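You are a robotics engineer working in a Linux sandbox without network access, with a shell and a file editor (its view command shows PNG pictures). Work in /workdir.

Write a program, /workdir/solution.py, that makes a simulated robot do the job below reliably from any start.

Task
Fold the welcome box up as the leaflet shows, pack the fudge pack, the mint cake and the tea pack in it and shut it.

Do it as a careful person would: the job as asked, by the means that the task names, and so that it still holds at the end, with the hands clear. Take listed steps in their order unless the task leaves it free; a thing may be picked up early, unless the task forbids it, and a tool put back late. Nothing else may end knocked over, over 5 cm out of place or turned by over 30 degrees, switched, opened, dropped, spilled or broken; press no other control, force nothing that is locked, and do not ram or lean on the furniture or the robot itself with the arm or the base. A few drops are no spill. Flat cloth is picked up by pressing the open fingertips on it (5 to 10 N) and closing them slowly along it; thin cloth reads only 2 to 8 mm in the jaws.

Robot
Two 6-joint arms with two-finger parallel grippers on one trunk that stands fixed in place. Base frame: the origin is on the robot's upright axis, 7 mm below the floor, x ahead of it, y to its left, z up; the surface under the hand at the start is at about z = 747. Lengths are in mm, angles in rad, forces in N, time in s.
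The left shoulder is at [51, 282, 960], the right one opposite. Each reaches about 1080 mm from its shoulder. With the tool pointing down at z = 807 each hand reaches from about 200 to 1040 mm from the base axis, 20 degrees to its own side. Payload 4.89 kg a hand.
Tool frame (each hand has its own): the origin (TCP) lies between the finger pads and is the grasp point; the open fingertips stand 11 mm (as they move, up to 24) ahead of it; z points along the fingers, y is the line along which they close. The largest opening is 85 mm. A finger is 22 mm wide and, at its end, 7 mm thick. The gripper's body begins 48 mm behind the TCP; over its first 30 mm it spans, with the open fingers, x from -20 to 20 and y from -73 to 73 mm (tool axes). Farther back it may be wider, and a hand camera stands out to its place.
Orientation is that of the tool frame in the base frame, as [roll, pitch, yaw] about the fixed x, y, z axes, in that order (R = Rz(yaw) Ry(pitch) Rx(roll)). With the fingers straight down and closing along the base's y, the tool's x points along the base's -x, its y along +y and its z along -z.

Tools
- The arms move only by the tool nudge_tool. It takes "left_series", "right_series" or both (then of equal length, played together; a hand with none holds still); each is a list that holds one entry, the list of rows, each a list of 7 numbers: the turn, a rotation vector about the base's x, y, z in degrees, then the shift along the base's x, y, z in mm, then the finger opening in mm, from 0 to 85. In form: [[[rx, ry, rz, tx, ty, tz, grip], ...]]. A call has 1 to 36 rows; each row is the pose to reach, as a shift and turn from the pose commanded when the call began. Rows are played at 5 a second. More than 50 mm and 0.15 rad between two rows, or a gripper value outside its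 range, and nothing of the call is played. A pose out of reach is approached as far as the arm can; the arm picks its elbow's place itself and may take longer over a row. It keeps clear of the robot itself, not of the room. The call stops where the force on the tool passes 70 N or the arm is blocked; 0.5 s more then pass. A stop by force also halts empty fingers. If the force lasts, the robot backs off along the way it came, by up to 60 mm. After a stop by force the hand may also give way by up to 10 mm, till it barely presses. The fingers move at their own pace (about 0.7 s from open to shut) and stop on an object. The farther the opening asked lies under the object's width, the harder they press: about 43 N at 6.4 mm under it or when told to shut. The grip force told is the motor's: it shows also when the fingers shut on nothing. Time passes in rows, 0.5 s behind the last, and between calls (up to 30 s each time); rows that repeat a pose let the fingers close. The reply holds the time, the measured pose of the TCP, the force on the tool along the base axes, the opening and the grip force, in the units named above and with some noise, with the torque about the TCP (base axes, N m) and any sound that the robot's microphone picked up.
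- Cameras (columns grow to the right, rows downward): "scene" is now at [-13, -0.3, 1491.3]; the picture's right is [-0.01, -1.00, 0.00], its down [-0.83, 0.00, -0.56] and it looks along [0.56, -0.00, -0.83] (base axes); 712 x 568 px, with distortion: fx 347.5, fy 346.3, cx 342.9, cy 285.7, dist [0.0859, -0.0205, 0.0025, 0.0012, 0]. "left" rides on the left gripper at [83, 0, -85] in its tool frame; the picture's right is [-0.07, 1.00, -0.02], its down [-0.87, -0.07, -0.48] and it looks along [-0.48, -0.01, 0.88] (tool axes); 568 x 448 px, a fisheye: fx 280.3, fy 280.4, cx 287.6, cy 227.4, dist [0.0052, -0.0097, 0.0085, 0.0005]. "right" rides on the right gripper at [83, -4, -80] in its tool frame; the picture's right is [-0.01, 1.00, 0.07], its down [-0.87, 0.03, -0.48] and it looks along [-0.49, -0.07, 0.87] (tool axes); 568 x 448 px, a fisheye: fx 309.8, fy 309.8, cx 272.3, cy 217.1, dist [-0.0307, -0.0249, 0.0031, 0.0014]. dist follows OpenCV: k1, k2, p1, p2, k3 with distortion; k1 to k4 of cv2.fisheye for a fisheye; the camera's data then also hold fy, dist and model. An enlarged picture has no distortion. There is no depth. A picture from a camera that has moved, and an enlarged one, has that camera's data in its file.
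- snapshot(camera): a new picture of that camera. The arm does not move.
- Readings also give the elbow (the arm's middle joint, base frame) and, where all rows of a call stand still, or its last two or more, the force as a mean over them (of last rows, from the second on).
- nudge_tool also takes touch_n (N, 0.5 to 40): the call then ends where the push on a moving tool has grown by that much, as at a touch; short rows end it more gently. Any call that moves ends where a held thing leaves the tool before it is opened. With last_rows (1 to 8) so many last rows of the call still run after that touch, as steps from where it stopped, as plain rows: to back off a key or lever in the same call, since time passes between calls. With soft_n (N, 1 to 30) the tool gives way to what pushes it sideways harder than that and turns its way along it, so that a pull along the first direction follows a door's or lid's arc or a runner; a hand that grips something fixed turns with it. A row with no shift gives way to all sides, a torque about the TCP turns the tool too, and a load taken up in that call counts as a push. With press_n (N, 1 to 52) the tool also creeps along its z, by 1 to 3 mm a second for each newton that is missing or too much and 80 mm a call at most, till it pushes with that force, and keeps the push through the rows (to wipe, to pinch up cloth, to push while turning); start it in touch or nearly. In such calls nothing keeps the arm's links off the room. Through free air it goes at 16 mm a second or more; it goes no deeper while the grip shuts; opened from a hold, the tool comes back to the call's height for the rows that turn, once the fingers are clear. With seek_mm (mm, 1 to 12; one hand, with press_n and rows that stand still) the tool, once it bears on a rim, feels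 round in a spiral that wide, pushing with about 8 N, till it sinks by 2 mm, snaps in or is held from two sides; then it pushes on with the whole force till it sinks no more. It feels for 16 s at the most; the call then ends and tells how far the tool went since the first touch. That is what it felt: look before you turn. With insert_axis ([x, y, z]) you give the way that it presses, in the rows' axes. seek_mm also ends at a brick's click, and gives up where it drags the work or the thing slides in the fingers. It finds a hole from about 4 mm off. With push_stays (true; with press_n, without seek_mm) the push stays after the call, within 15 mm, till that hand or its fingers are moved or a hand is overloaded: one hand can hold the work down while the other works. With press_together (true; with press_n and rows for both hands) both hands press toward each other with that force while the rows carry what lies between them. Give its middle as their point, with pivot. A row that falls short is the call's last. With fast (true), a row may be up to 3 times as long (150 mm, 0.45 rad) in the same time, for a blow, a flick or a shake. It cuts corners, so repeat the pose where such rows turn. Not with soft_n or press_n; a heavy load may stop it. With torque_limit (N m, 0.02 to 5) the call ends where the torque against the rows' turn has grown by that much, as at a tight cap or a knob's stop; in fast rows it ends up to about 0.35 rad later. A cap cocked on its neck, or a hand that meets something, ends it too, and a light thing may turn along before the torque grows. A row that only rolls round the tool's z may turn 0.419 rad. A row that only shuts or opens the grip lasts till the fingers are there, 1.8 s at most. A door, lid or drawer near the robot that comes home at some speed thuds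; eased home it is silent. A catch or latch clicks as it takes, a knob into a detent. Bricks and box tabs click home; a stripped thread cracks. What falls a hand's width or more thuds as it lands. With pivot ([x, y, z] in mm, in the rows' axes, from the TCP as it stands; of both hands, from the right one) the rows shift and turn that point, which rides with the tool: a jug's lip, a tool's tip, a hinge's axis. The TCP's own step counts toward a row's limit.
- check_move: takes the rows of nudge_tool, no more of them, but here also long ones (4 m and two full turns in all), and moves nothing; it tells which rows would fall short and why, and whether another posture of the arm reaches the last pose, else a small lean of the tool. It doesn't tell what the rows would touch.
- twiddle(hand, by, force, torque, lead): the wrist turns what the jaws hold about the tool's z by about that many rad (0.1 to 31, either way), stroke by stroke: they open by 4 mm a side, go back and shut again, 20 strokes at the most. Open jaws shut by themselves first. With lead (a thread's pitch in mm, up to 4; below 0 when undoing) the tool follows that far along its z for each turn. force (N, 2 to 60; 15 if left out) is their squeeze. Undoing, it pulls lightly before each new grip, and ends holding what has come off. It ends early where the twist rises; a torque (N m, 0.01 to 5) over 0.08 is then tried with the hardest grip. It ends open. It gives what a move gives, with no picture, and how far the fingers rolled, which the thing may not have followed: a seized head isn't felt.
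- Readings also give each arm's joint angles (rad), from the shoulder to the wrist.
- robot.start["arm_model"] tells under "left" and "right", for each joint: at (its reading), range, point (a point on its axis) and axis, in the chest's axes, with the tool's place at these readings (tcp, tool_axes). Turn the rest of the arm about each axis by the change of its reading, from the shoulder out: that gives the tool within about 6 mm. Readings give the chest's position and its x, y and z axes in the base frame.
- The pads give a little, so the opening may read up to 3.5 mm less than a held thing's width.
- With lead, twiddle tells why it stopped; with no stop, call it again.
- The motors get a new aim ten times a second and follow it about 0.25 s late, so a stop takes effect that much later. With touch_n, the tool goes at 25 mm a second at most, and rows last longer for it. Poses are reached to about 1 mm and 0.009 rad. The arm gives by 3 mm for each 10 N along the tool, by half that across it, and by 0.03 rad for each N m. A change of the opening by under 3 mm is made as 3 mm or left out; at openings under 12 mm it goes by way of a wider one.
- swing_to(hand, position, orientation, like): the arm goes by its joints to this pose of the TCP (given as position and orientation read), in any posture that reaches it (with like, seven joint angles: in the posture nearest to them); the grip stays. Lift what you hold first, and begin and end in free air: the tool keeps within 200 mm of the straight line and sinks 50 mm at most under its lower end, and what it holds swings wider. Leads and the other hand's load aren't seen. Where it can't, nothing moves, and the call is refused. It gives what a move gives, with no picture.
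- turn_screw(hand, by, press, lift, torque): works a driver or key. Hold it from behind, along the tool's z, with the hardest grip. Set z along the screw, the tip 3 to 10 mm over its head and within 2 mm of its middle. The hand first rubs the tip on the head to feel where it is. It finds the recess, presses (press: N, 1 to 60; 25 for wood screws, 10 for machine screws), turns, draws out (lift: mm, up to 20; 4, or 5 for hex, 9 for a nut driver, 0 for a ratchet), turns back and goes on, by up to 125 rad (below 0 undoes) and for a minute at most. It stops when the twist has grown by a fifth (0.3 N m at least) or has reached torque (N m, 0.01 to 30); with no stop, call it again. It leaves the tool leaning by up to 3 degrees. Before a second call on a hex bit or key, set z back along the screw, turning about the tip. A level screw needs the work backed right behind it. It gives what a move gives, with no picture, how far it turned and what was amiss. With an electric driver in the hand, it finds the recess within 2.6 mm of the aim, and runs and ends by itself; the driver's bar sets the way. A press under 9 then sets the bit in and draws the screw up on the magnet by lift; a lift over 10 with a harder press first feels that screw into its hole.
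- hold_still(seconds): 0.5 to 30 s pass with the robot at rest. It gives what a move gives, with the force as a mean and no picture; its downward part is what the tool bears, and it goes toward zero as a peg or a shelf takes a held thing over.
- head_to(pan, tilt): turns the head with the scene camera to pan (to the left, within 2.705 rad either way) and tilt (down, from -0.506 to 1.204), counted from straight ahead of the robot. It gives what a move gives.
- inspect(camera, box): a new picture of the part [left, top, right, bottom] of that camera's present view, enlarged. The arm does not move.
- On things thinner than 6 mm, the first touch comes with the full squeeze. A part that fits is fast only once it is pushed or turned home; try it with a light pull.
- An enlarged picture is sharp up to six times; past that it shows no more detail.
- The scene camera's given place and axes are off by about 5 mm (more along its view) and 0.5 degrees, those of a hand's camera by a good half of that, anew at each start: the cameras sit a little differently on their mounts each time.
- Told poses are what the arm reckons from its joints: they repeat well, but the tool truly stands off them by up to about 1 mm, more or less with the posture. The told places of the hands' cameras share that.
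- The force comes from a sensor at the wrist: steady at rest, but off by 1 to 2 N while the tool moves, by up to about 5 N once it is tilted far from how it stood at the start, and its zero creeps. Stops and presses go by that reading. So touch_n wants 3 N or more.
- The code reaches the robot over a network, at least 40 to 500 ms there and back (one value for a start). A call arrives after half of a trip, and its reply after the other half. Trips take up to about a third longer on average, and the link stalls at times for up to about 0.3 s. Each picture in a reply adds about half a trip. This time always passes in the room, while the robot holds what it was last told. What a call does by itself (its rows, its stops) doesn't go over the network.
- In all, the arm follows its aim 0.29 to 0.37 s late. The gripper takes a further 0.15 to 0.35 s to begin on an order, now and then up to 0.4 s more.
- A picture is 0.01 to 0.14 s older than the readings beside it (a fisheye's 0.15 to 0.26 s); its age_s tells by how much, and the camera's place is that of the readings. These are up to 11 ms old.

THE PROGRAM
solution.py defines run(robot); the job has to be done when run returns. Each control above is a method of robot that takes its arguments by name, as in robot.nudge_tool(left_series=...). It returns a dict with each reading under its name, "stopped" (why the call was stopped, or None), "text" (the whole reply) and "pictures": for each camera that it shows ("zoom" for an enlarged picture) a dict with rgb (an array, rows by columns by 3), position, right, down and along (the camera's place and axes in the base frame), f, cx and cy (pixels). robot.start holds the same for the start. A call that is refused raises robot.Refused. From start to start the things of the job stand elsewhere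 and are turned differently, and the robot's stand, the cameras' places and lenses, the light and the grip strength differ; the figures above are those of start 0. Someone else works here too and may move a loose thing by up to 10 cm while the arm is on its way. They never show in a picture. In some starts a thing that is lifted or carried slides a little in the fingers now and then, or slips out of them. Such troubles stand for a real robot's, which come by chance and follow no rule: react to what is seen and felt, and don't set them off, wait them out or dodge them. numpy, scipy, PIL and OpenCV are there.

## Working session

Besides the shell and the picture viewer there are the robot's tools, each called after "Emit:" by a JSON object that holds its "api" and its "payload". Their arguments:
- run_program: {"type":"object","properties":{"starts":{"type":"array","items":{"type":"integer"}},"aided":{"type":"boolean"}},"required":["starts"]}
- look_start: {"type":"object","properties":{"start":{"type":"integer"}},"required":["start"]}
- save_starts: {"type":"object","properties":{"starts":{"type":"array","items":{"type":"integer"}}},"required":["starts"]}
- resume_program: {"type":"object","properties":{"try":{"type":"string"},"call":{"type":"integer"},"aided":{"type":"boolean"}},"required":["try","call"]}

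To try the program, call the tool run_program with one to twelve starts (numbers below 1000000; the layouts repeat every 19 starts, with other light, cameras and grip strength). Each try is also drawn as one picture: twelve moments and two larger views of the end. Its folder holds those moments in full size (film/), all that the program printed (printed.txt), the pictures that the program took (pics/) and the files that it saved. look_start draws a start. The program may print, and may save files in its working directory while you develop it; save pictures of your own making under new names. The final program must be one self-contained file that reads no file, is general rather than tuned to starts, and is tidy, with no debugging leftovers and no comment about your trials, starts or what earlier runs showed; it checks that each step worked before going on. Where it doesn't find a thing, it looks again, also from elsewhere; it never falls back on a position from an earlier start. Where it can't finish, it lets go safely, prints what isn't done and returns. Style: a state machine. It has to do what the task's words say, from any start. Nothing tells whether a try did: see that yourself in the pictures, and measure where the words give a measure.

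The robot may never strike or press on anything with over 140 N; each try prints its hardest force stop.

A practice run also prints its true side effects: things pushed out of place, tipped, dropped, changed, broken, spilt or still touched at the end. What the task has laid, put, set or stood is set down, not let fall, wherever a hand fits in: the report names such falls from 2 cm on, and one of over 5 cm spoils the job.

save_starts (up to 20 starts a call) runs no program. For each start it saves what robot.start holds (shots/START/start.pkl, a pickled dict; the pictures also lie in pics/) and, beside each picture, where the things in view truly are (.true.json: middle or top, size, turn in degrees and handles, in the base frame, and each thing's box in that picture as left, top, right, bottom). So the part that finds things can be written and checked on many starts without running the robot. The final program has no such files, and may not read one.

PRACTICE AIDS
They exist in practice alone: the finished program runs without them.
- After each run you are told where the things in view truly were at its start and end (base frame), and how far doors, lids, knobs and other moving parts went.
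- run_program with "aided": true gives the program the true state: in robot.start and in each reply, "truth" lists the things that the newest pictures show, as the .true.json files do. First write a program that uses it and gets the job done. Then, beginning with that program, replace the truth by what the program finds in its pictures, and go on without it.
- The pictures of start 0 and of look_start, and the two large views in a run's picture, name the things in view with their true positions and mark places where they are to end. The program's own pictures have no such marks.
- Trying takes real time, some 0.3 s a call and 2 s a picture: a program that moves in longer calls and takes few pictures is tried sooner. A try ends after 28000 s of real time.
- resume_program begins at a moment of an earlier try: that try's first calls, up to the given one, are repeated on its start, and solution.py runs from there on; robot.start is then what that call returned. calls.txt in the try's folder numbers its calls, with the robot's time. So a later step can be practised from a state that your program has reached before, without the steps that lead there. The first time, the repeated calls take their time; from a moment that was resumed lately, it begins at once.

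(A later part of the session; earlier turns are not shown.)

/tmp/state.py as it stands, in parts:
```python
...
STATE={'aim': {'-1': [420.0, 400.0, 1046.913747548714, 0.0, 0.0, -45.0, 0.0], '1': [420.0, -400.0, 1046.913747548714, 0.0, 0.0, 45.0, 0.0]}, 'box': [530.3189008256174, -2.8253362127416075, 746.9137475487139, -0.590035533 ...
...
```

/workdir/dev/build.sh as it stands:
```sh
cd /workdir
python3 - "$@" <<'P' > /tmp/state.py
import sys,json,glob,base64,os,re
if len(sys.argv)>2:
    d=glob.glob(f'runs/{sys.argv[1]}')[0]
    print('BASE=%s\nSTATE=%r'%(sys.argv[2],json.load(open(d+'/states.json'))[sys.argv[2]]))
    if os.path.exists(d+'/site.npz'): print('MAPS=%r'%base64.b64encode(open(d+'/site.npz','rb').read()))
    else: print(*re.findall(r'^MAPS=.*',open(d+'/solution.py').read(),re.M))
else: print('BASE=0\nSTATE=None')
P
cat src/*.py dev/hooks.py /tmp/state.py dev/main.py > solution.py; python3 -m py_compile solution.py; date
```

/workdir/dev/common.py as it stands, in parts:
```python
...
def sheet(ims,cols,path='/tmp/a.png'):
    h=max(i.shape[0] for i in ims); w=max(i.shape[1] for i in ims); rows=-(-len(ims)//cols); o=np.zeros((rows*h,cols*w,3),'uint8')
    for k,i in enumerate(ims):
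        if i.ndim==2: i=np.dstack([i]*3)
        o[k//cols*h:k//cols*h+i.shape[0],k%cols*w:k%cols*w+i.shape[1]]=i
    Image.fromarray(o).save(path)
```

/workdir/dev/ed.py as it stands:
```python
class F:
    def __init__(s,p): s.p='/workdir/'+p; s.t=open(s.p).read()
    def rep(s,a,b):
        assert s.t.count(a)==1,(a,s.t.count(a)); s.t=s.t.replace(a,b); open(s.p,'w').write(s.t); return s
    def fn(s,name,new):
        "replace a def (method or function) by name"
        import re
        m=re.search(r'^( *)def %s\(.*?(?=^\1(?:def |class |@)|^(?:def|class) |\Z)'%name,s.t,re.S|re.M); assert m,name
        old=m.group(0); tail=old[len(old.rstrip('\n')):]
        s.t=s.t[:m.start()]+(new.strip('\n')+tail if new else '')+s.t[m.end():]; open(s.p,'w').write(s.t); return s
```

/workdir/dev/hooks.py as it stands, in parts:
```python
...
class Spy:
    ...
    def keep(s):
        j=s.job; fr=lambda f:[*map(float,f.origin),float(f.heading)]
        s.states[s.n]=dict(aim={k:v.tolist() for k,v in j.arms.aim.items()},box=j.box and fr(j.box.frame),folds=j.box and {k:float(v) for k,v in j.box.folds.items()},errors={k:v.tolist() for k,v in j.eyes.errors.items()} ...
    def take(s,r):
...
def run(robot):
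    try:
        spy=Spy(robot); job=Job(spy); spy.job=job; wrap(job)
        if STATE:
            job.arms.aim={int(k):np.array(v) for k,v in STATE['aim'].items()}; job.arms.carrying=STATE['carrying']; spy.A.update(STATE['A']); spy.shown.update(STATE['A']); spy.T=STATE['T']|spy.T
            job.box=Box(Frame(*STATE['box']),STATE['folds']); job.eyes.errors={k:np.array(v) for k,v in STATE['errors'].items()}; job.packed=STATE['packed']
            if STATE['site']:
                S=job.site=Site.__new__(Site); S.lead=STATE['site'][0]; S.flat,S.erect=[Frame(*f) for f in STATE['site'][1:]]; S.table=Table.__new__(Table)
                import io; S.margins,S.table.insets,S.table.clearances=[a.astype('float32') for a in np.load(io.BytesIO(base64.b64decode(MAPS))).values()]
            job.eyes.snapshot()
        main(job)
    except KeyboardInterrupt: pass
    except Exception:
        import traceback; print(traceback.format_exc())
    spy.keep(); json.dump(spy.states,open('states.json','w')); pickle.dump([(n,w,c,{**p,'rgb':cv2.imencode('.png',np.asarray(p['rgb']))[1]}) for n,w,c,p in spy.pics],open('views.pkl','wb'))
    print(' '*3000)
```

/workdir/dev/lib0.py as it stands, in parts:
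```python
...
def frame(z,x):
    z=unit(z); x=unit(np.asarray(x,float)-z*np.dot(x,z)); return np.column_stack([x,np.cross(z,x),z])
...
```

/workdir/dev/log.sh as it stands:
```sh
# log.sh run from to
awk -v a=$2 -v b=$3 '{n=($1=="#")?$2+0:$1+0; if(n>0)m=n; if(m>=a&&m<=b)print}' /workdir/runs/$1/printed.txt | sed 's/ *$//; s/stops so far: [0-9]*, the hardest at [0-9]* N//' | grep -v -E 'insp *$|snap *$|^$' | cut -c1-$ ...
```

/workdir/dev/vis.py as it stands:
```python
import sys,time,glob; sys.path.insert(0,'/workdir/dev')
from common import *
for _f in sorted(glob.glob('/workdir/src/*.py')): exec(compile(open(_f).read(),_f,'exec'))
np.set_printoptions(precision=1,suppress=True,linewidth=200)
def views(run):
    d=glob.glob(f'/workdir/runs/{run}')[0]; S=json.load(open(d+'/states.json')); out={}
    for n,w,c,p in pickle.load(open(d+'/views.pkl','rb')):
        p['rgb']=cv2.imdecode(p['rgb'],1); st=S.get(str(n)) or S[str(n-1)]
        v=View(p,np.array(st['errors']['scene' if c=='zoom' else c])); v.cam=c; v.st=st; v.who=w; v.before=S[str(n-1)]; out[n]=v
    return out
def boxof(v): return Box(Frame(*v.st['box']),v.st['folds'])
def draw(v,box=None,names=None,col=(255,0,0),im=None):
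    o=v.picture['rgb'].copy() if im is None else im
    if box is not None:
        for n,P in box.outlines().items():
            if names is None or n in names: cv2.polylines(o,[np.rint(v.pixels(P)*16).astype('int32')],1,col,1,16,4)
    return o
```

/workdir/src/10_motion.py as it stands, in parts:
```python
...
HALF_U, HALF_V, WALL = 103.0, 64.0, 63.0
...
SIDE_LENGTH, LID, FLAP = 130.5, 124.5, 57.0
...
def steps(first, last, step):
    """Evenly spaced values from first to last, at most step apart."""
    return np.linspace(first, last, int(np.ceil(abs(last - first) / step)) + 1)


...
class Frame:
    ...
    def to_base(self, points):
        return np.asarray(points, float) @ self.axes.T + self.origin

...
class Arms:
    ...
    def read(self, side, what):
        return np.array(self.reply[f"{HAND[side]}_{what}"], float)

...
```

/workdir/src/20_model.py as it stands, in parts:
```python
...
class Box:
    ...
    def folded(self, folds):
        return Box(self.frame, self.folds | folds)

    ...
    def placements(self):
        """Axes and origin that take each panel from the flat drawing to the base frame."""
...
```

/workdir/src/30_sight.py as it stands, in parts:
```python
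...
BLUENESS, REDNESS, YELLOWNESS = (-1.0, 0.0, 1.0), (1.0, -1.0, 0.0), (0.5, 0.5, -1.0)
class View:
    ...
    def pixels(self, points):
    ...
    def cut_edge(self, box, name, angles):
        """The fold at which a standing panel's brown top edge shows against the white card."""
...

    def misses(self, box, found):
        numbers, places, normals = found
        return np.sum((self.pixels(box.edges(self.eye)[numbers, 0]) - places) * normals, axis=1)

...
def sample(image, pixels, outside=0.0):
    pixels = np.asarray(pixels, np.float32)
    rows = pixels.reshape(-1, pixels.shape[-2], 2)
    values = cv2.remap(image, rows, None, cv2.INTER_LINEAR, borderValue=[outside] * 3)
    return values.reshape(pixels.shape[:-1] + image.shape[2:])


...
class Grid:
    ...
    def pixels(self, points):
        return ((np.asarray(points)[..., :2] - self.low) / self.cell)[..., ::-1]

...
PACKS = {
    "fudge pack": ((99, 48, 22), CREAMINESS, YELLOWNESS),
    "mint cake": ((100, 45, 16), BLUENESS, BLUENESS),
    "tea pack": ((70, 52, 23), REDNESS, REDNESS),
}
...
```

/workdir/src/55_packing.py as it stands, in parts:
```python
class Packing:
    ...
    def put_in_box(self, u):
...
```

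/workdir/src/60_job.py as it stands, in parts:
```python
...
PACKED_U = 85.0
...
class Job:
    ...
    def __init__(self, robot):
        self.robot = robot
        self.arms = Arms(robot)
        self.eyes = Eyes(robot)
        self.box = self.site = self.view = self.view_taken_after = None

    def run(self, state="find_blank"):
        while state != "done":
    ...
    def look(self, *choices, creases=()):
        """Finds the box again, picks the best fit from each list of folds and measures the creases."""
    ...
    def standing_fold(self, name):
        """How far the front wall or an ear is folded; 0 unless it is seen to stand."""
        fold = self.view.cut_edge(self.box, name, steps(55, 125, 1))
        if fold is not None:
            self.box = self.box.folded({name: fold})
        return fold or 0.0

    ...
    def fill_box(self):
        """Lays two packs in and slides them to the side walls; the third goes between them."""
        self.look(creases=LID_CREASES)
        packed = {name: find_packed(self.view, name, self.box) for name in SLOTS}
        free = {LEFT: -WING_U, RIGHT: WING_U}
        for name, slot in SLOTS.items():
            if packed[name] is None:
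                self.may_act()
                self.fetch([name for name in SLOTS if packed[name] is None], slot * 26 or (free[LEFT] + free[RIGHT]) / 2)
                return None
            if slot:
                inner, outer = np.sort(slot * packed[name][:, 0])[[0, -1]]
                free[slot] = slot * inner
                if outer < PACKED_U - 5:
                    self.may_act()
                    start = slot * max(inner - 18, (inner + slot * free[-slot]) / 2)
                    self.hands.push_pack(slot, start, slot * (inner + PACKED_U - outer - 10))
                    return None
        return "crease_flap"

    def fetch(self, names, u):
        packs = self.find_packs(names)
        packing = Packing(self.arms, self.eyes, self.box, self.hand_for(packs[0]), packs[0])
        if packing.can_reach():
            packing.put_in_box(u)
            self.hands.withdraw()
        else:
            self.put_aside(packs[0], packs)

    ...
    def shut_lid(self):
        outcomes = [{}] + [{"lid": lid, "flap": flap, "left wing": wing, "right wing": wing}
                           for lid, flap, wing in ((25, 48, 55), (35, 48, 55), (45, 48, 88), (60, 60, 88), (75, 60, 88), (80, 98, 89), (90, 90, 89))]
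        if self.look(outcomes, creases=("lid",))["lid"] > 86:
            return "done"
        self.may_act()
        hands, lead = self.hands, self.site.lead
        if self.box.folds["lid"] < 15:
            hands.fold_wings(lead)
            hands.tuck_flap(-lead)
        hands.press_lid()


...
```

```bash
cd /workdir && sh dev/log.sh 060_start0 196 312 | grep -v -E 'take|carry|set_down|withdraw|can_reach|look_clo|put_in'
```

```text
# 196 fill_box 0.3s err(0.3,0.9,0.6) -0.3 a0.94 flap2/-1
#    f [-48. -15.] [-5. 46.] [-26.7   0.5  14.1]
197 491s approach l(13,1,99.4) F(0,0,-0) r(104,-10,100.2) F(0,1,2)
199 492s approach l(13,1,59.1) F(0,-0,-0) r(104,-10,81.5) F(-0,1,2)
200 494s bear_down r(104,-10,65.0) F(0,1,3)
201 495s bear_down r(104,-10,64.9) F(0,-1,14)
202 498s push_pack l(13,2,10.5) F(0,0,-0)
203 500s push_pack l(-32,1,10.4) F(1,-0,-0) f@531,63,761,0,t0
204 502s push_pack l(-0,2,95.6) F(-0,0,-0)
# 206 fill_box 0.3s err(-0.5,0.6,0.6) -0.2 a0.94 flap2/-1
#    f [-97. -23.] [-44.  45.] [-66.5  -0.3  14.1]
# 224 fill_box 0.3s err(-0.5,0.9,0.6) -0.3 a0.95 flap2/-1
#    f [-98. -23.] [-44.  46.] [-66.5   0.2  14.1]
#    m [  5. -21.] [48. 50.] [26.5  1.3 11.1]
225 540s approach l(-104,-11,99.7) F(-0,-2,0) r(-13,1,99.3) F(-1,0,1)
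227 542s approach l(-104,-10,82.4) F(0,-2,1) r(-13,1,59.4) F(-1,1,1)
228 544s bear_down l(-104,-10,65.3) F(-0,-1,2)
229 545s bear_down l(-104,-10,65.0) F(-1,-6,13)
230 548s push_pack r(-13,2,10.4) F(-1,1,2)
231 550s push_pack r(32,1,10.6) F(-2,1,1) m@534,-70,758,-177,t0
232 553s push_pack r(0,3,94.8) F(-1,1,1)
# 234 fill_box 0.3s err(-0.7,0.7,0.6) -0.3 a0.94 flap2/-1
#    f [-98. -23.] [-44.  46.] [-66.7  -0.1  14.1]
#    m [ 42. -21.] [88. 55.] [66.2  4.5 11.1]
# 252 fill_box 0.3s err(-0.6,0.4,0.6) -0.3 a0.95 flap2/-1
#    f [-98. -23.] [-45.  45.] [-66.6  -0.4  14.1]
#    m [ 42. -21.] [88. 54.] [66.4  4.2 11.1]
#    t [-25. -23.] [22. 34.] [-1.6 -0.6 15.1]
# 252 crease_flap 0.3s err(-0.6,0.4,0.6) -0.4 a0.95 flap2/-1
253 590s approach l(-104,-10,99.6) F(0,-2,0)
255 591s approach l(-104,-9,82.4) F(0,-1,0)
256 593s bear_down l(-104,-10,65.5) F(-0,-1,1)
257 594s bear_down l(-104,-10,65.2) F(-0,-7,22)
258 598s travel r(10,66,209.3) F(0,1,1)
259 600s crease_flap r(10,66,208.5) F(-1,1,0) g2.9/37 flap=1 lid=-1
260 603s crease_flap r(10,46,192.0) F(-3,-0,8) g2.9/38 flap=83 lid=1
261 611s crease_flap hold
262 613s crease_flap r(11,51,202.9) F(-3,1,6) g2.9/37 flap=48
263 616s crease_flap r(10,10,239.4) F(-3,2,4) lid=-1
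264 618s crease_flap l(-169,-20,260.2) F(-0,-2,-0) r(170,-21,260.4) F(0,1,1)
# 266 crease_flap 0.3s err(-0.1,0.7,0.6) 0.1 a0.88 flap38/48
# 266 shut_lid 0.2s err(-0.5,1.3,0.6) 0.5 a0.95
267 625s both l(-136,64,147.3) F(-0,-1,1) r(138,64,148.3) F(-1,1,1)
268 628s both l(-137,64,147.2) F(-2,-1,0) g2.9/37 r(137,64,147.9) F(3,0,2) g2.9/38
269 632s both l(-87,19,146.6) F(-2,-0,-1) g2.9/38 r(88,18,148.1) F(1,1,2) g2.9/38 Lwing=96 Rwing=96
270 634s fold_wings hold
271 638s both l(-88,-29,80.9) F(2,0,2) g2.9/38 r(87,-30,80.6) F(-4,1,6) g2.9/37 lid=51
272 641s fold_wings hold
273 649s fold_wings r(15,47,74.4) F(1,-1,1) B=91 Rwing=88
274 651s fold_wings l(-165,-81,109.3) F(2,0,-2) Lwing=88
275 653s tuck_flap r(15,46,74.1) F(1,0,5) lid=53
276 655s tuck_flap l(-150,-95,174.9) F(1,0,-1)
277 658s tuck_flap l(16,-87,105.8) F(0,-2,1) flap=72
278 661s tuck_flap l(16,-63,89.0) F(0,-4,1) flap=107 lid=55 m@537,-70,758,-177,t0 t@533,-2,762,0,t0 w@534,-4,749,0,t0
279 663s tuck_flap l(16,-66,73.6) F(1,-3,-0) r(15,44,71.2) F(-1,4,7) g69.3/2 lid=63
280 665s tuck_flap l(-159,-111,119.8) F(0,-0,-0) flap=103
281 668s tuck_flap r(15,40,62.1) F(1,1,6) flap=95 lid=84
282 676s tuck_flap hold
283 678s tuck_flap r(15,44,72.9) F(1,-0,1)
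285 685s travel r(-0,-50,95.4) F(-0,0,0)
286 687s press_lid r(-0,-49,64.7) F(-0,-1,3) flap=90 lid=89
287 694s press_lid hold
288 695s press_lid r(0,-49,95.0) F(-0,0,-0)
# 290 shut_lid 0.3s err(-0.8,-0.2,0.6) -0.1 a1.00 lid77/90 flap60/90
291 702s travel r(0,-49,95.5) F(-0,0,0)
292 704s press_lid r(-0,-49,64.6) F(-1,0,2)
293 711s press_lid hold
294 713s press_lid r(0,-49,95.4) F(0,1,-0)
# 296 shut_lid 0.3s err(-0.8,-0.1,0.6) -0.3 a0.99 lid77/90 flap60/90
297 720s travel r(-0,-49,95.1) F(-1,0,0)
298 722s press_lid r(0,-49,64.2) F(-0,-0,2)
299 729s press_lid hold
300 730s press_lid r(0,-49,95.2) F(-1,0,-0)
# 302 shut_lid 0.3s err(-0.8,-0.1,0.6) -0.3 a0.99 lid77/90 flap60/90
303 738s travel r(-0,-49,95.1) F(-0,0,0)
304 740s press_lid r(-0,-49,64.0) F(-0,0,2)
305 747s press_lid hold
306 748s press_lid r(0,-49,94.9) F(-0,0,-0)
# 308 shut_lid 0.3s err(-0.8,-0.1,0.6) -0.3 a0.99 lid77/90 flap60/90
Trouble with shutting the lid: it still is not right
Not done: shutting the lid
```

```bash
cd /workdir; cat > /tmp/v.py <<'E'
exec(open('/workdir/dev/vis.py').read())
V=views('060_start0')
v=V[266]; b=boxof(v).folded({'back':89,'lid':-1,'flap':48})
w=V[252]; card = np.median(sample(w.log, w.pixels(boxof(w).frame.to_base([(u, HALF_V, 56) for u in range(-85, 86, 5)]))), axis=0)
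y=(((w.log-card)@YELLOWNESS)*600+60).clip(0,255).astype('uint8')
ims=[draw(v,b,['back','lid','flap','left wing','right wing','left outer','left rim']),draw(V[290]),y,draw(V[226])]
sheet(ims,2)
E
python3 /tmp/v.py
```

```text
(no output)
```

View /tmp/a.png

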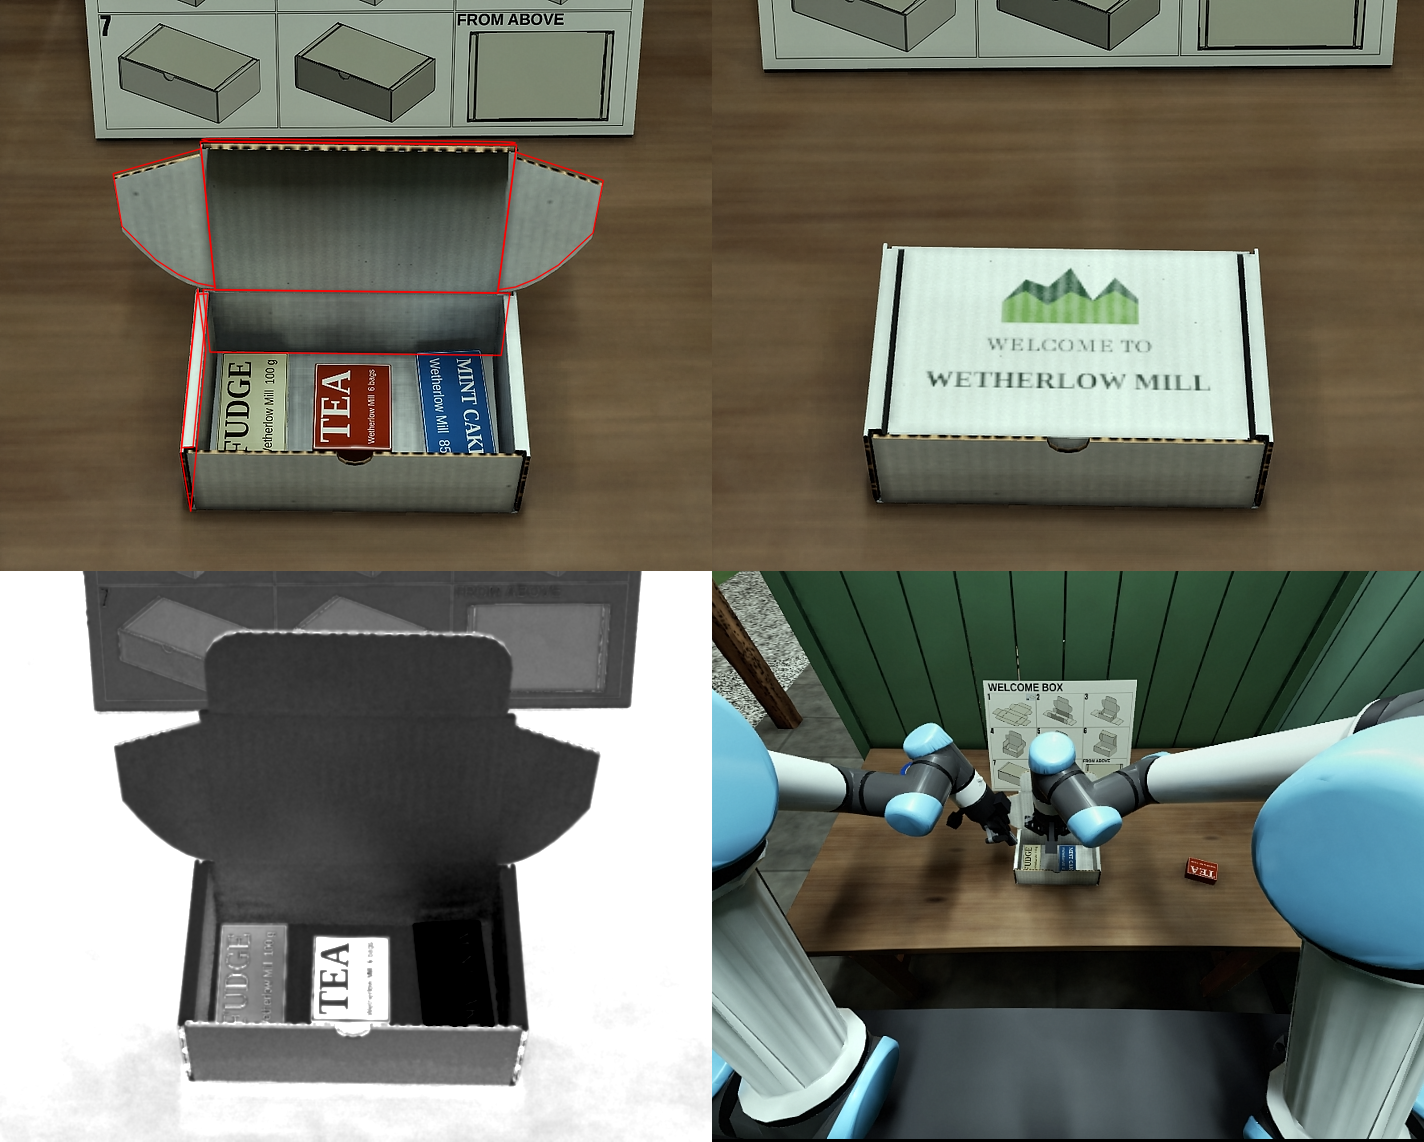

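```bash
cd /workdir && cat > /tmp/e.py <<'E'
import sys; sys.path.insert(0,'/workdir/dev')
from ed import F
f=F('src/30_sight.py')
f.rep('''    def misses(self''','''    def lid_edge(self, box):
        """The fold of a nearly shut lid, from where its lit top gives way to shaded card."""
        def fall(angle):
            axes, origin = box.folded({"lid": angle}).placements()["lid"]
            inside, outside = sample(light, self.pixels(front @ axes[:, :2].T + origin))
            return np.median(inside - outside)

        front = np.array([[(u, HALF_V + WALL + LID + by) for u in range(-84, 85, 4)] for by in (-2.5, 2.5)])
        light, angles = self.log.mean(axis=2), steps(64, 96, 1)
        falls = np.array([fall(angle) for angle in angles])
        peaks = (falls > 0.15) & (falls == ndimage.maximum_filter1d(falls, 5))
        return float(angles[peaks.argmax()])

    def misses(self''')
f=F('src/60_job.py')
f.rep('''                inner, outer = np.sort(slot * packed[name][:, 0])[[0, -1]]
                free[slot] = slot * inner
                if outer < PACKED_U - 5:''','''                inner, goal = (slot * packed[name][:, 0]).min(), PACKED_U - self.widths[name]
                free[slot] = slot * inner
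                if inner < goal - 7:''')
f.rep("slot * (inner + PACKED_U - outer - 10))","slot * (goal - 12))")
f.rep('''            packing.put_in_box(u)
''','''            packing.put_in_box(u)
            self.widths[names[0]] = packing.pack.width
''')
f.rep('''self.view_taken_after = None
''','''self.view_taken_after = None
        self.widths = {name: size[1] for name, (size, _, _) in PACKS.items()}
''')
f.rep('''        if self.look(outcomes, creases=("lid",))["lid"] > 86:
            return "done"''','''        lid = self.look(outcomes, creases=("lid",))["lid"]
        if lid > 62 and self.view.lid_edge(self.box) > 86 and self.standing_fold("front"):
            return "done"''')
f=F('dev/hooks.py')
f.rep("packed=list(getattr(j,'packed',[]))","widths={k:float(v) for k,v in j.widths.items()}").rep("job.packed=STATE['packed']","job.widths=STATE.get('widths',job.widths)")
E
python3 /tmp/e.py; cat > /tmp/v.py <<'E'
exec(open('/workdir/dev/vis.py').read())
V=views('060_start0')
for n in (290,296): v=V[n]; print(v.lid_edge(boxof(v)), v.cut_edge(boxof(v),'front',steps(55,125,1)))
E
python3 /tmp/v.py; sh dev/build.sh
```

```text
92.0 88.0
92.0 88.0
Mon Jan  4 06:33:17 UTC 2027
```

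Emit:
{"api": "run_program", "payload": {"starts": [1,2,3,5,6,10], "aided": true}}

```text
start 1: the program ran to its end; ended at 923 s after 386 calls; force stops 0; side effects: none; picture: runs/061_start1/film.png
truly, at the start (base frame, mm): welcome box middle [415.0, 42.0, 741.0], turned -80.0 degrees; fudge pack middle [425.0, 425.0, 750.0], turned -46.0 degrees; welcome box inside top [419.0, 43.0, 743.0], turned -80.0 degrees; mint cake middle [370.0, -320.0, 749.0], turned 92.0 degrees; tea pack middle [563.0, -183.0, 752.0], turned -88.0 degrees; welcome box left lid wing middle [583.0, 189.0, 741.0], turned to 0.0 degrees (shut 90.0, open 0.0); welcome box right back ear middle [530.0, -68.0, 741.0], turned to 0.0 degrees (shut 90.0, open 0.0); welcome box right inner wall middle [450.0, -159.0, 741.0], turned to 0.0 degrees (shut 90.0, open 0.0); welcome box right lid wing middle [623.0, -39.0, 741.0], turned to 0.0 degrees (shut 90.0, open 0.0); welcome box right wall top middle [444.0, -125.0, 741.0], turned to 0.0 degrees (shut 90.0, open 0.0); welcome box left back ear middle [485.0, 185.0, 741.0], turned to 0.0 degrees (shut 90.0, open 0.0); welcome box right outer wall middle [438.0, -91.0, 741.0], turned to 0.0 degrees (shut 90.0, open 0.0); welcome box lid middle [601.0, 75.0, 741.0], turned to -0.0 degrees (shut 90.0, open 0.0); welcome box tuck flap middle [690.0, 90.0, 741.0], turned to -0.0 degrees (shut 90.0, open 0.0); box leaflet middle [837.0, 58.0, 873.0], turned -88.0 degrees; welcome box back wall middle [509.0, 59.0, 741.0], turned to -0.0 degrees (shut 90.0, open 0.0)
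truly, at the end (base frame, mm): welcome box middle [532.0, -3.0, 741.0], turned -90.0 degrees; fudge pack middle [533.0, 61.0, 753.0], turned 1.0 degrees; mint cake middle [536.0, -65.0, 752.0], turned -175.0 degrees; tea pack middle [534.0, -1.0, 755.0], turned 1.0 degrees; welcome box right wall top middle [533.0, -104.0, 805.0], turned to 87.9 degrees (shut 90.0, open 0.0); welcome box left wall top middle [532.0, 97.0, 805.0], turned to 85.2 degrees (shut 90.0, open 0.0); welcome box right lid wing middle [528.0, -96.0, 795.0], turned to 88.7 degrees (shut 90.0, open 0.0); welcome box right front ear middle [498.0, -104.0, 772.0], turned to 89.6 degrees (shut 90.0, open 0.0); welcome box left lid wing middle [527.0, 89.0, 795.0], turned to 88.7 degrees (shut 90.0, open 0.0); welcome box left front ear middle [496.0, 97.0, 772.0], turned to 89.6 degrees (shut 90.0, open 0.0); welcome box right outer wall middle [533.0, -107.0, 773.0], turned to 89.6 degrees (shut 90.0, open 0.0); welcome box left outer wall middle [532.0, 100.0, 773.0], turned to 89.6 degrees (shut 90.0, open 0.0); welcome box right inner wall middle [533.0, -100.0, 774.0], turned to 91.4 degrees (shut 90.0, open 0.0); welcome box left inner wall middle [532.0, 93.0, 774.0], turned to 94.1 degrees (shut 90.0, open 0.0)
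truly, parts that move: welcome box left lid wing turns from 90 (shut) to 0 (open) degrees: 0 at the start, 0 to 96.4 on the way, 88.7 at the end; welcome box right back ear turns from 90 (shut) to 0 (open) degrees: 0 at the start, -27.8 to 160.3 on the way, 89.6 at the end; welcome box right inner wall turns from 90 (shut) to 0 (open) degrees: 0 at the start, 0 to 108.8 on the way, 91.4 at the end; welcome box right lid wing turns from 90 (shut) to 0 (open) degrees: 0 at the start, 0 to 95.5 on the way, 88.7 at the end; welcome box right wall top turns from 90 (shut) to 0 (open) degrees: 0 at the start, 0 to 98.9 on the way, 87.9 at the end; welcome box left back ear turns from 90 (shut) to 0 (open) degrees: 0 at the start, -27.8 to 156.9 on the way, 89.6 at the end; welcome box right outer wall turns from 90 (shut) to 0 (open) degrees: 0 at the start, 0 to 90.4 on the way, 89.6 at the end; welcome box lid turns from 90 (shut) to 0 (open) degrees: -0 at the start, -23.2 to 88.2 on the way, 77 at the end

start 2: the program ran to its end; ended at 781 s after 343 calls; force stops 0; side effects: none; picture: runs/061_start2/film.png
truly, at the start (base frame, mm): welcome box middle [415.0, 37.0, 741.0], turned -70.0 degrees; fudge pack middle [492.0, 381.0, 751.0], turned -27.0 degrees; welcome box inside top [419.0, 39.0, 743.0], turned -70.0 degrees; mint cake middle [639.0, -301.0, 748.0], turned -58.0 degrees; tea pack middle [400.0, -251.0, 751.0], turned -123.0 degrees; welcome box left lid wing middle [554.0, 211.0, 741.0], turned to 0.0 degrees (shut 90.0, open 0.0); welcome box left back ear middle [459.0, 190.0, 741.0], turned to 0.0 degrees (shut 90.0, open 0.0); welcome box lid middle [593.0, 102.0, 741.0], turned to 0.0 degrees (shut 90.0, open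 0.0); welcome box back wall middle [505.0, 70.0, 741.0], turned to -0.0 degrees (shut 90.0, open 0.0); welcome box right inner wall middle [485.0, -155.0, 741.0], turned to 0.0 degrees (shut 90.0, open 0.0); welcome box tuck flap middle [678.0, 133.0, 741.0], turned to -0.0 degrees (shut 90.0, open 0.0); welcome box right wall top middle [473.0, -122.0, 741.0], turned to 0.0 degrees (shut 90.0, open 0.0); welcome box left outer wall middle [368.0, 164.0, 741.0], turned to 0.0 degrees (shut 90.0, open 0.0); welcome box left wall top middle [356.0, 197.0, 741.0], turned to 0.0 degrees (shut 90.0, open 0.0); welcome box right outer wall middle [461.0, -90.0, 741.0], turned to 0.0 degrees (shut 90.0, open 0.0); welcome box left inner wall middle [345.0, 229.0, 741.0], turned to 0.0 degrees (shut 90.0, open 0.0)
truly, at the end (base frame, mm): welcome box middle [528.0, 10.0, 741.0], turned -86.0 degrees; fudge pack middle [524.0, 72.0, 754.0], turned 4.0 degrees; mint cake middle [536.0, -51.0, 751.0], turned 8.0 degrees; welcome box left wall top middle [521.0, 110.0, 804.0], turned to 85.9 degrees (shut 90.0, open 0.0); welcome box left front ear middle [486.0, 108.0, 772.0], turned to 89.6 degrees (shut 90.0, open 0.0); welcome box right wall top middle [535.0, -90.0, 804.0], turned to 85.8 degrees (shut 90.0, open 0.0); welcome box left outer wall middle [521.0, 113.0, 773.0], turned to 89.6 degrees (shut 90.0, open 0.0); welcome box left lid wing middle [521.0, 102.0, 779.0], turned to 89.0 degrees (shut 90.0, open 0.0); welcome box left inner wall middle [522.0, 106.0, 774.0], turned to 93.5 degrees (shut 90.0, open 0.0); welcome box right front ear middle [499.0, -92.0, 772.0], turned to 89.6 degrees (shut 90.0, open 0.0); welcome box right outer wall middle [535.0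, -93.0, 773.0], turned to 89.6 degrees (shut 90.0, open 0.0); welcome box right lid wing middle [533.0, -82.0, 779.0], turned to 89.0 degrees (shut 90.0, open 0.0); welcome box right inner wall middle [534.0, -86.0, 774.0], turned to 93.6 degrees (shut 90.0, open 0.0)
truly, parts that move: welcome box left lid wing turns from 90 (shut) to 0 (open) degrees: 0 at the start, 0 to 95.7 on the way, 89 at the end; welcome box left back ear turns from 90 (shut) to 0 (open) degrees: 0 at the start, -27.9 to 159 on the way, 89.6 at the end; welcome box lid turns from 90 (shut) to 0 (open) degrees: 0 at the start, -23.7 to 89.9 on the way, 89.9 at the end; welcome box back wall turns from 90 (shut) to 0 (open) degrees: -0 at the start, -0 to 148 on the way, 91.2 at the end; welcome box right inner wall turns from 90 (shut) to 0 (open) degrees: 0 at the start, 0 to 106.1 on the way, 93.6 at the end; welcome box tuck flap turns from 90 (shut) to 0 (open) degrees: -0 at the start, -4.2 to 109.1 on the way, 89.8 at the end; welcome box right wall top turns from 90 (shut) to 0 (open) degrees: 0 at the start, -0.1 to 99 on the way, 85.8 at the end; welcome box left outer wall turns from 90 (shut) to 0 (open) degrees: 0 at the start, 0 to 90.4 on the way, 89.6 at the end

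start 3: the program ran to its end; ended at 685 s after 328 calls; force stops 0; side effects: none; picture: runs/061_start3/film.png
truly, at the start (base frame, mm): welcome box middle [462.0, 45.0, 739.0], turned -87.0 degrees; fudge pack middle [561.0, -283.0, 749.0], turned -162.0 degrees; welcome box inside top [466.0, 45.0, 741.0], turned -87.0 degrees; mint cake middle [542.0, 441.0, 745.0], turned 154.0 degrees; tea pack middle [738.0, -156.0, 750.0], turned 84.0 degrees; welcome box left back ear middle [548.0, 179.0, 739.0], turned to 0.0 degrees (shut 90.0, open 0.0); welcome box left outer wall middle [454.0, 180.0, 739.0], turned to 0.0 degrees (shut 90.0, open 0.0); welcome box left wall top middle [452.0, 214.0, 739.0], turned to 0.0 degrees (shut 90.0, open 0.0); welcome box left inner wall middle [450.0, 249.0, 739.0], turned to 0.0 degrees (shut 90.0, open 0.0); welcome box left lid wing middle [646.0, 171.0, 739.0], turned to 0.0 degrees (shut 90.0, open 0.0); welcome box right lid wing middle [659.0, -59.0, 739.0], turned to 0.0 degrees (shut 90.0, open 0.0); welcome box back wall middle [557.0, 50.0, 739.0], turned to -0.0 degrees (shut 90.0, open 0.0); welcome box left front ear middle [360.0, 168.0, 739.0], turned to -0.0 degrees (shut 90.0, open 0.0); welcome box right back ear middle [564.0, -78.0, 739.0], turned to 0.0 degrees (shut 90.0, open 0.0); welcome box lid middle [651.0, 56.0, 739.0], turned to -0.0 degrees (shut 90.0, open 0.0); welcome box right inner wall middle [474.0, -159.0, 739.0], turned to 0.0 degrees (shut 90.0, open 0.0)
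truly, at the end (base frame, mm): welcome box middle [389.0, 381.0, 739.0], turned -22.0 degrees; fudge pack middle [359.0, 394.0, 752.0], turned -111.0 degrees; welcome box inside top [390.0, 385.0, 741.0], turned -22.0 degrees; mint cake middle [458.0, 357.0, 748.0], turned -112.0 degrees; tea pack middle [411.0, 371.0, 753.0], turned 68.0 degrees; welcome box left lid wing middle [300.0, 470.0, 864.0], turned to 4.6 degrees (shut 90.0, open 0.0); welcome box tuck flap middle [393.0, 393.0, 938.0], turned to 47.8 degrees (shut 90.0, open 0.0); welcome box lid middle [408.0, 428.0, 863.0], turned to 14.0 degrees (shut 90.0, open 0.0); welcome box right lid wing middle [498.0, 371.0, 860.0], turned to 55.2 degrees (shut 90.0, open 0.0); welcome box left wall top middle [296.0, 419.0, 803.0], turned to 86.2 degrees (shut 90.0, open 0.0); welcome box right wall top middle [481.0, 343.0, 803.0], turned to 86.8 degrees (shut 90.0, open 0.0); welcome box left outer wall middle [293.0, 420.0, 771.0], turned to 89.6 degrees (shut 90.0, open 0.0); welcome box left inner wall middle [299.0, 418.0, 772.0], turned to 93.1 degrees (shut 90.0, open 0.0); welcome box left front ear middle [283.0, 386.0, 770.0], turned to 89.6 degrees (shut 90.0, open 0.0); welcome box right outer wall middle [484.0, 342.0, 771.0], turned to 89.6 degrees (shut 90.0, open 0.0); welcome box right front ear middle [468.0, 310.0, 770.0], turned to 89.6 degrees (shut 90.0, open 0.0)
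truly, parts that move: welcome box left back ear turns from 90 (shut) to 0 (open) degrees: 0 at the start, -27.8 to 158.9 on the way, 89.6 at the end; welcome box left outer wall turns from 90 (shut) to 0 (open) degrees: 0 at the start, 0 to 90.4 on the way, 89.6 at the end; welcome box left wall top turns from 90 (shut) to 0 (open) degrees: 0 at the start, 0 to 99.3 on the way, 86.2 at the end; welcome box left inner wall turns from 90 (shut) to 0 (open) degrees: 0 at the start, 0 to 101.5 on the way, 93.1 at the end; welcome box left lid wing turns from 90 (shut) to 0 (open) degrees: 0 at the start, -12.7 to 95.8 on the way, 4.6 at the end; welcome box right lid wing turns from 90 (shut) to 0 (open) degrees: 0 at the start, -0.1 to 96.2 on the way, 55.2 at the end; welcome box back wall turns from 90 (shut) to 0 (open) degrees: -0 at the start, -0 to 147.9 on the way, 88.9 at the end; welcome box left front ear turns from 90 (shut) to 0 (open) degrees: -0 at the start, -41.9 to 164 on the way, 89.6 at the end

start 5: the program ran to its end; ended at 867 s after 359 calls; force stops 0; side effects: none; picture: runs/061_start5/film.png
truly, at the start (base frame, mm): welcome box middle [387.0, -143.0, 735.0], turned -102.0 degrees; fudge pack middle [582.0, -442.0, 744.0], turned -28.0 degrees; welcome box inside top [391.0, -144.0, 737.0], turned -102.0 degrees; mint cake middle [404.0, -489.0, 742.0], turned -20.0 degrees; tea pack middle [586.0, 243.0, 746.0], turned -76.0 degrees; welcome box left lid wing middle [598.0, -69.0, 735.0], turned to 0.0 degrees (shut 90.0, open 0.0); welcome box right inner wall middle [346.0, -343.0, 735.0], turned to 0.0 degrees (shut 90.0, open 0.0); welcome box right back ear middle [453.0, -288.0, 735.0], turned to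 0.0 degrees (shut 90.0, open 0.0); welcome box left back ear middle [506.0, -37.0, 735.0], turned to 0.0 degrees (shut 90.0, open 0.0); welcome box right wall top middle [353.0, -310.0, 735.0], turned to 0.0 degrees (shut 90.0, open 0.0); welcome box right outer wall middle [360.0, -275.0, 735.0], turned to 0.0 degrees (shut 90.0, open 0.0); welcome box right lid wing middle [551.0, -295.0, 735.0], turned to 0.0 degrees (shut 90.0, open 0.0); welcome box lid middle [573.0, -182.0, 735.0], turned to -0.0 degrees (shut 90.0, open 0.0); welcome box tuck flap middle [661.0, -200.0, 735.0], turned to -0.0 degrees (shut 90.0, open 0.0); welcome box left inner wall middle [429.0, 57.0, 735.0], turned to 0.0 degrees (shut 90.0, open 0.0); welcome box left wall top middle [422.0, 23.0, 735.0], turned to 0.0 degrees (shut 90.0, open 0.0)
truly, at the end (base frame, mm): welcome box middle [535.0, -45.0, 735.0], turned -98.0 degrees; fudge pack middle [545.0, 24.0, 747.0], turned -8.0 degrees; welcome box inside top [539.0, -45.0, 737.0], turned -98.0 degrees; mint cake middle [528.0, -105.0, 745.0], turned -4.0 degrees; tea pack middle [535.0, -42.0, 749.0], turned -7.0 degrees; welcome box right lid wing middle [546.0, -153.0, 851.0], turned to 53.7 degrees (shut 90.0, open 0.0); welcome box right wall top middle [522.0, -144.0, 798.0], turned to 88.0 degrees (shut 90.0, open 0.0); welcome box tuck flap middle [531.0, -44.0, 926.0], turned to 46.6 degrees (shut 90.0, open 0.0); welcome box right front ear middle [486.0, -139.0, 766.0], turned to 89.6 degrees (shut 90.0, open 0.0); welcome box right outer wall middle [521.0, -147.0, 767.0], turned to 89.6 degrees (shut 90.0, open 0.0); welcome box right inner wall middle [522.0, -140.0, 767.0], turned to 91.4 degrees (shut 90.0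, open 0.0); welcome box left lid wing middle [574.0, 57.0, 851.0], turned to 54.5 degrees (shut 90.0, open 0.0); welcome box lid middle [578.0, -50.0, 857.0], turned to 21.4 degrees (shut 90.0, open 0.0); welcome box left wall top middle [548.0, 55.0, 798.0], turned to 88.0 degrees (shut 90.0, open 0.0)
truly, parts that move: welcome box left lid wing turns from 90 (shut) to 0 (open) degrees: 0 at the start, 0 to 96.7 on the way, 54.5 at the end; welcome box right inner wall turns from 90 (shut) to 0 (open) degrees: 0 at the start, 0 to 108.7 on the way, 91.4 at the end; welcome box right back ear turns from 90 (shut) to 0 (open) degrees: 0 at the start, -27.9 to 158.7 on the way, 89.6 at the end; welcome box left back ear turns from 90 (shut) to 0 (open) degrees: 0 at the start, -27.9 to 156.5 on the way, 89.6 at the end; welcome box right wall top turns from 90 (shut) to 0 (open) degrees: 0 at the start, -0.1 to 98.8 on the way, 88 at the end; welcome box right outer wall turns from 90 (shut) to 0 (open) degrees: 0 at the start, 0 to 90.4 on the way, 89.6 at the end; welcome box right lid wing turns from 90 (shut) to 0 (open) degrees: 0 at the start, 0 to 95.3 on the way, 53.7 at the end; welcome box lid turns from 90 (shut) to 0 (open) degrees: -0 at the start, -23.6 to 34.4 on the way, 21.4 at the end

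start 6: the program ran to its end; ended at 745 s after 323 calls; force stops 0; side effects: none; picture: runs/061_start6/film.png
truly, at the start (base frame, mm): welcome box middle [674.0, -28.0, 735.0], turned -80.0 degrees; fudge pack middle [649.0, 383.0, 745.0], turned 165.0 degrees; welcome box inside top [678.0, -27.0, 736.0], turned -80.0 degrees; mint cake middle [577.0, -336.0, 742.0], turned 143.0 degrees; tea pack middle [883.0, -224.0, 746.0], turned -167.0 degrees; welcome box left inner wall middle [638.0, 173.0, 735.0], turned to 0.0 degrees (shut 90.0, open 0.0); welcome box left wall top middle [644.0, 139.0, 735.0], turned to 0.0 degrees (shut 90.0, open 0.0); welcome box right front ear middle [604.0, -171.0, 735.0], turned to -0.0 degrees (shut 90.0, open 0.0); welcome box left outer wall middle [650.0, 105.0, 735.0], turned to 0.0 degrees (shut 90.0, open 0.0); welcome box left front ear middle [559.0, 82.0, 735.0], turned to -0.0 degrees (shut 90.0, open 0.0); welcome box right inner wall middle [710.0, -229.0, 735.0], turned to 0.0 degrees (shut 90.0, open 0.0); welcome box right wall top middle [704.0, -195.0, 735.0], turned to 0.0 degrees (shut 90.0, open 0.0); welcome box right outer wall middle [698.0, -161.0, 735.0], turned to 0.0 degrees (shut 90.0, open 0.0); welcome box left back ear middle [744.0, 115.0, 735.0], turned to 0.0 degrees (shut 90.0, open 0.0); welcome box front wall middle [580.0, -45.0, 735.0], turned to 0.0 degrees (shut 90.0, open 0.0); welcome box right back ear middle [789.0, -138.0, 735.0], turned to 0.0 degrees (shut 90.0, open 0.0)
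truly, at the end (base frame, mm): welcome box middle [657.0, 19.0, 735.0], turned -109.0 degrees; fudge pack middle [679.0, 81.0, 748.0], turned 162.0 degrees; mint cake middle [638.0, -40.0, 745.0], turned 164.0 degrees; welcome box tuck flap middle [575.0, 46.0, 832.0], turned to -0.4 degrees (shut 90.0, open 0.0)
truly, parts that move: welcome box left inner wall turns from 90 (shut) to 0 (open) degrees: 0 at the start, 0 to 101.3 on the way, 93.5 at the end; welcome box left wall top turns from 90 (shut) to 0 (open) degrees: 0 at the start, 0 to 99.1 on the way, 85.8 at the end; welcome box right front ear turns from 90 (shut) to 0 (open) degrees: -0 at the start, -27.9 to 161.1 on the way, 89.6 at the end; welcome box left outer wall turns from 90 (shut) to 0 (open) degrees: 0 at the start, 0 to 90.4 on the way, 89.6 at the end; welcome box left front ear turns from 90 (shut) to 0 (open) degrees: -0 at the start, -27.9 to 162.9 on the way, 89.6 at the end; welcome box right inner wall turns from 90 (shut) to 0 (open) degrees: 0 at the start, 0 to 108.7 on the way, 95.3 at the end; welcome box right wall top turns from 90 (shut) to 0 (open) degrees: 0 at the start, 0 to 98.6 on the way, 84 at the end; welcome box right outer wall turns from 90 (shut) to 0 (open) degrees: 0 at the start, 0 to 90.3 on the way, 89.6 at the end

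start 10: the program ran to its end; ended at 133 s after 99 calls; force stops 0; side effects: mint cake was let fall 3 cm into its place; picture: runs/061_start10/film.png
truly, at the start (base frame, mm): welcome box middle [482.0, 160.0, 738.0], turned -15.0 degrees; fudge pack middle [434.0, -350.0, 747.0], turned 134.0 degrees; welcome box inside top [483.0, 164.0, 739.0], turned -15.0 degrees; mint cake middle [298.0, 336.0, 744.0], turned 85.0 degrees; tea pack middle [584.0, -104.0, 747.0], turned 150.0 degrees; welcome box tuck flap middle [553.0, 430.0, 738.0], turned to -0.0 degrees (shut 90.0, open 0.0); welcome box lid middle [530.0, 343.0, 738.0], turned to -0.0 degrees (shut 90.0, open 0.0); welcome box right lid wing middle [642.0, 315.0, 738.0], turned to 0.0 degrees (shut 90.0, open 0.0); welcome box back wall middle [506.0, 252.0, 738.0], turned to -0.0 degrees (shut 90.0, open 0.0); welcome box right back ear middle [630.0, 218.0, 738.0], turned to 0.0 degrees (shut 90.0, open 0.0); welcome box left lid wing middle [419.0, 374.0, 738.0], turned to 0.0 degrees (shut 90.0, open 0.0); welcome box left back ear middle [382.0, 284.0, 738.0], turned to 0.0 degrees (shut 90.0, open 0.0); welcome box right front ear middle [583.0, 36.0, 738.0], turned to -0.0 degrees (shut 90.0, open 0.0); welcome box right outer wall middle [613.0, 126.0, 738.0], turned to 0.0 degrees (shut 90.0, open 0.0); welcome box right wall top middle [646.0, 117.0, 738.0], turned to 0.0 degrees (shut 90.0, open 0.0); welcome box front wall middle [458.0, 68.0, 738.0], turned to 0.0 degrees (shut 90.0, open 0.0)
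truly, at the end (base frame, mm): welcome box middle [482.0, 160.0, 738.0], turned -15.0 degrees; fudge pack middle [434.0, -350.0, 747.0], turned 134.0 degrees; welcome box inside top [483.0, 164.0, 739.0], turned -15.0 degrees; mint cake middle [318.0, 364.0, 744.0], turned 70.0 degrees; tea pack middle [584.0, -104.0, 747.0], turned 150.0 degrees; welcome box left lid wing middle [419.0, 374.0, 738.0], turned to 0.0 degrees (shut 90.0, open 0.0); welcome box left back ear middle [382.0, 284.0, 738.0], turned to 0.0 degrees (shut 90.0, open 0.0); welcome box lid middle [530.0, 343.0, 738.0], turned to -0.0 degrees (shut 90.0, open 0.0); welcome box tuck flap middle [553.0, 430.0, 738.0], turned to 0.0 degrees (shut 90.0, open 0.0); welcome box back wall middle [506.0, 252.0, 738.0], turned to -0.0 degrees (shut 90.0, open 0.0); welcome box left outer wall middle [352.0, 194.0, 738.0], turned to 0.0 degrees (shut 90.0, open 0.0); welcome box left wall top middle [318.0, 203.0, 738.0], turned to -0.0 degrees (shut 90.0, open 0.0); welcome box left inner wall middle [285.0, 212.0, 738.0], turned to 0.0 degrees (shut 90.0, open 0.0); welcome box right lid wing middle [642.0, 315.0, 738.0], turned to 0.0 degrees (shut 90.0, open 0.0); welcome box right back ear middle [630.0, 218.0, 738.0], turned to 0.0 degrees (shut 90.0, open 0.0); welcome box left front ear middle [334.0, 101.0, 738.0], turned to 0.0 degrees (shut 90.0, open 0.0)
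truly, parts that move: welcome box tuck flap turns from 90 (shut) to 0 (open) degrees: -0 at the start, -0 to -0 on the way, 0 at the end; welcome box lid turns from 90 (shut) to 0 (open) degrees: -0 at the start, -0 to -0 on the way, -0 at the end; welcome box right lid wing turns from 90 (shut) to 0 (open) degrees: 0 at the start, 0 to 0 on the way, 0 at the end; welcome box back wall turns from 90 (shut) to 0 (open) degrees: -0 at the start, -0 to -0 on the way, -0 at the end; welcome box right back ear turns from 90 (shut) to 0 (open) degrees: 0 at the start, 0 to 0 on the way, 0 at the end; welcome box left lid wing turns from 90 (shut) to 0 (open) degrees: 0 at the start, 0 to 0 on the way, 0 at the end; welcome box left back ear turns from 90 (shut) to 0 (open) degrees: 0 at the start, 0 to 0 on the way, 0 at the end; welcome box right front ear turns from 90 (shut) to 0 (open) degrees: -0 at the start, -0 to -0 on the way, 0 at the end
```

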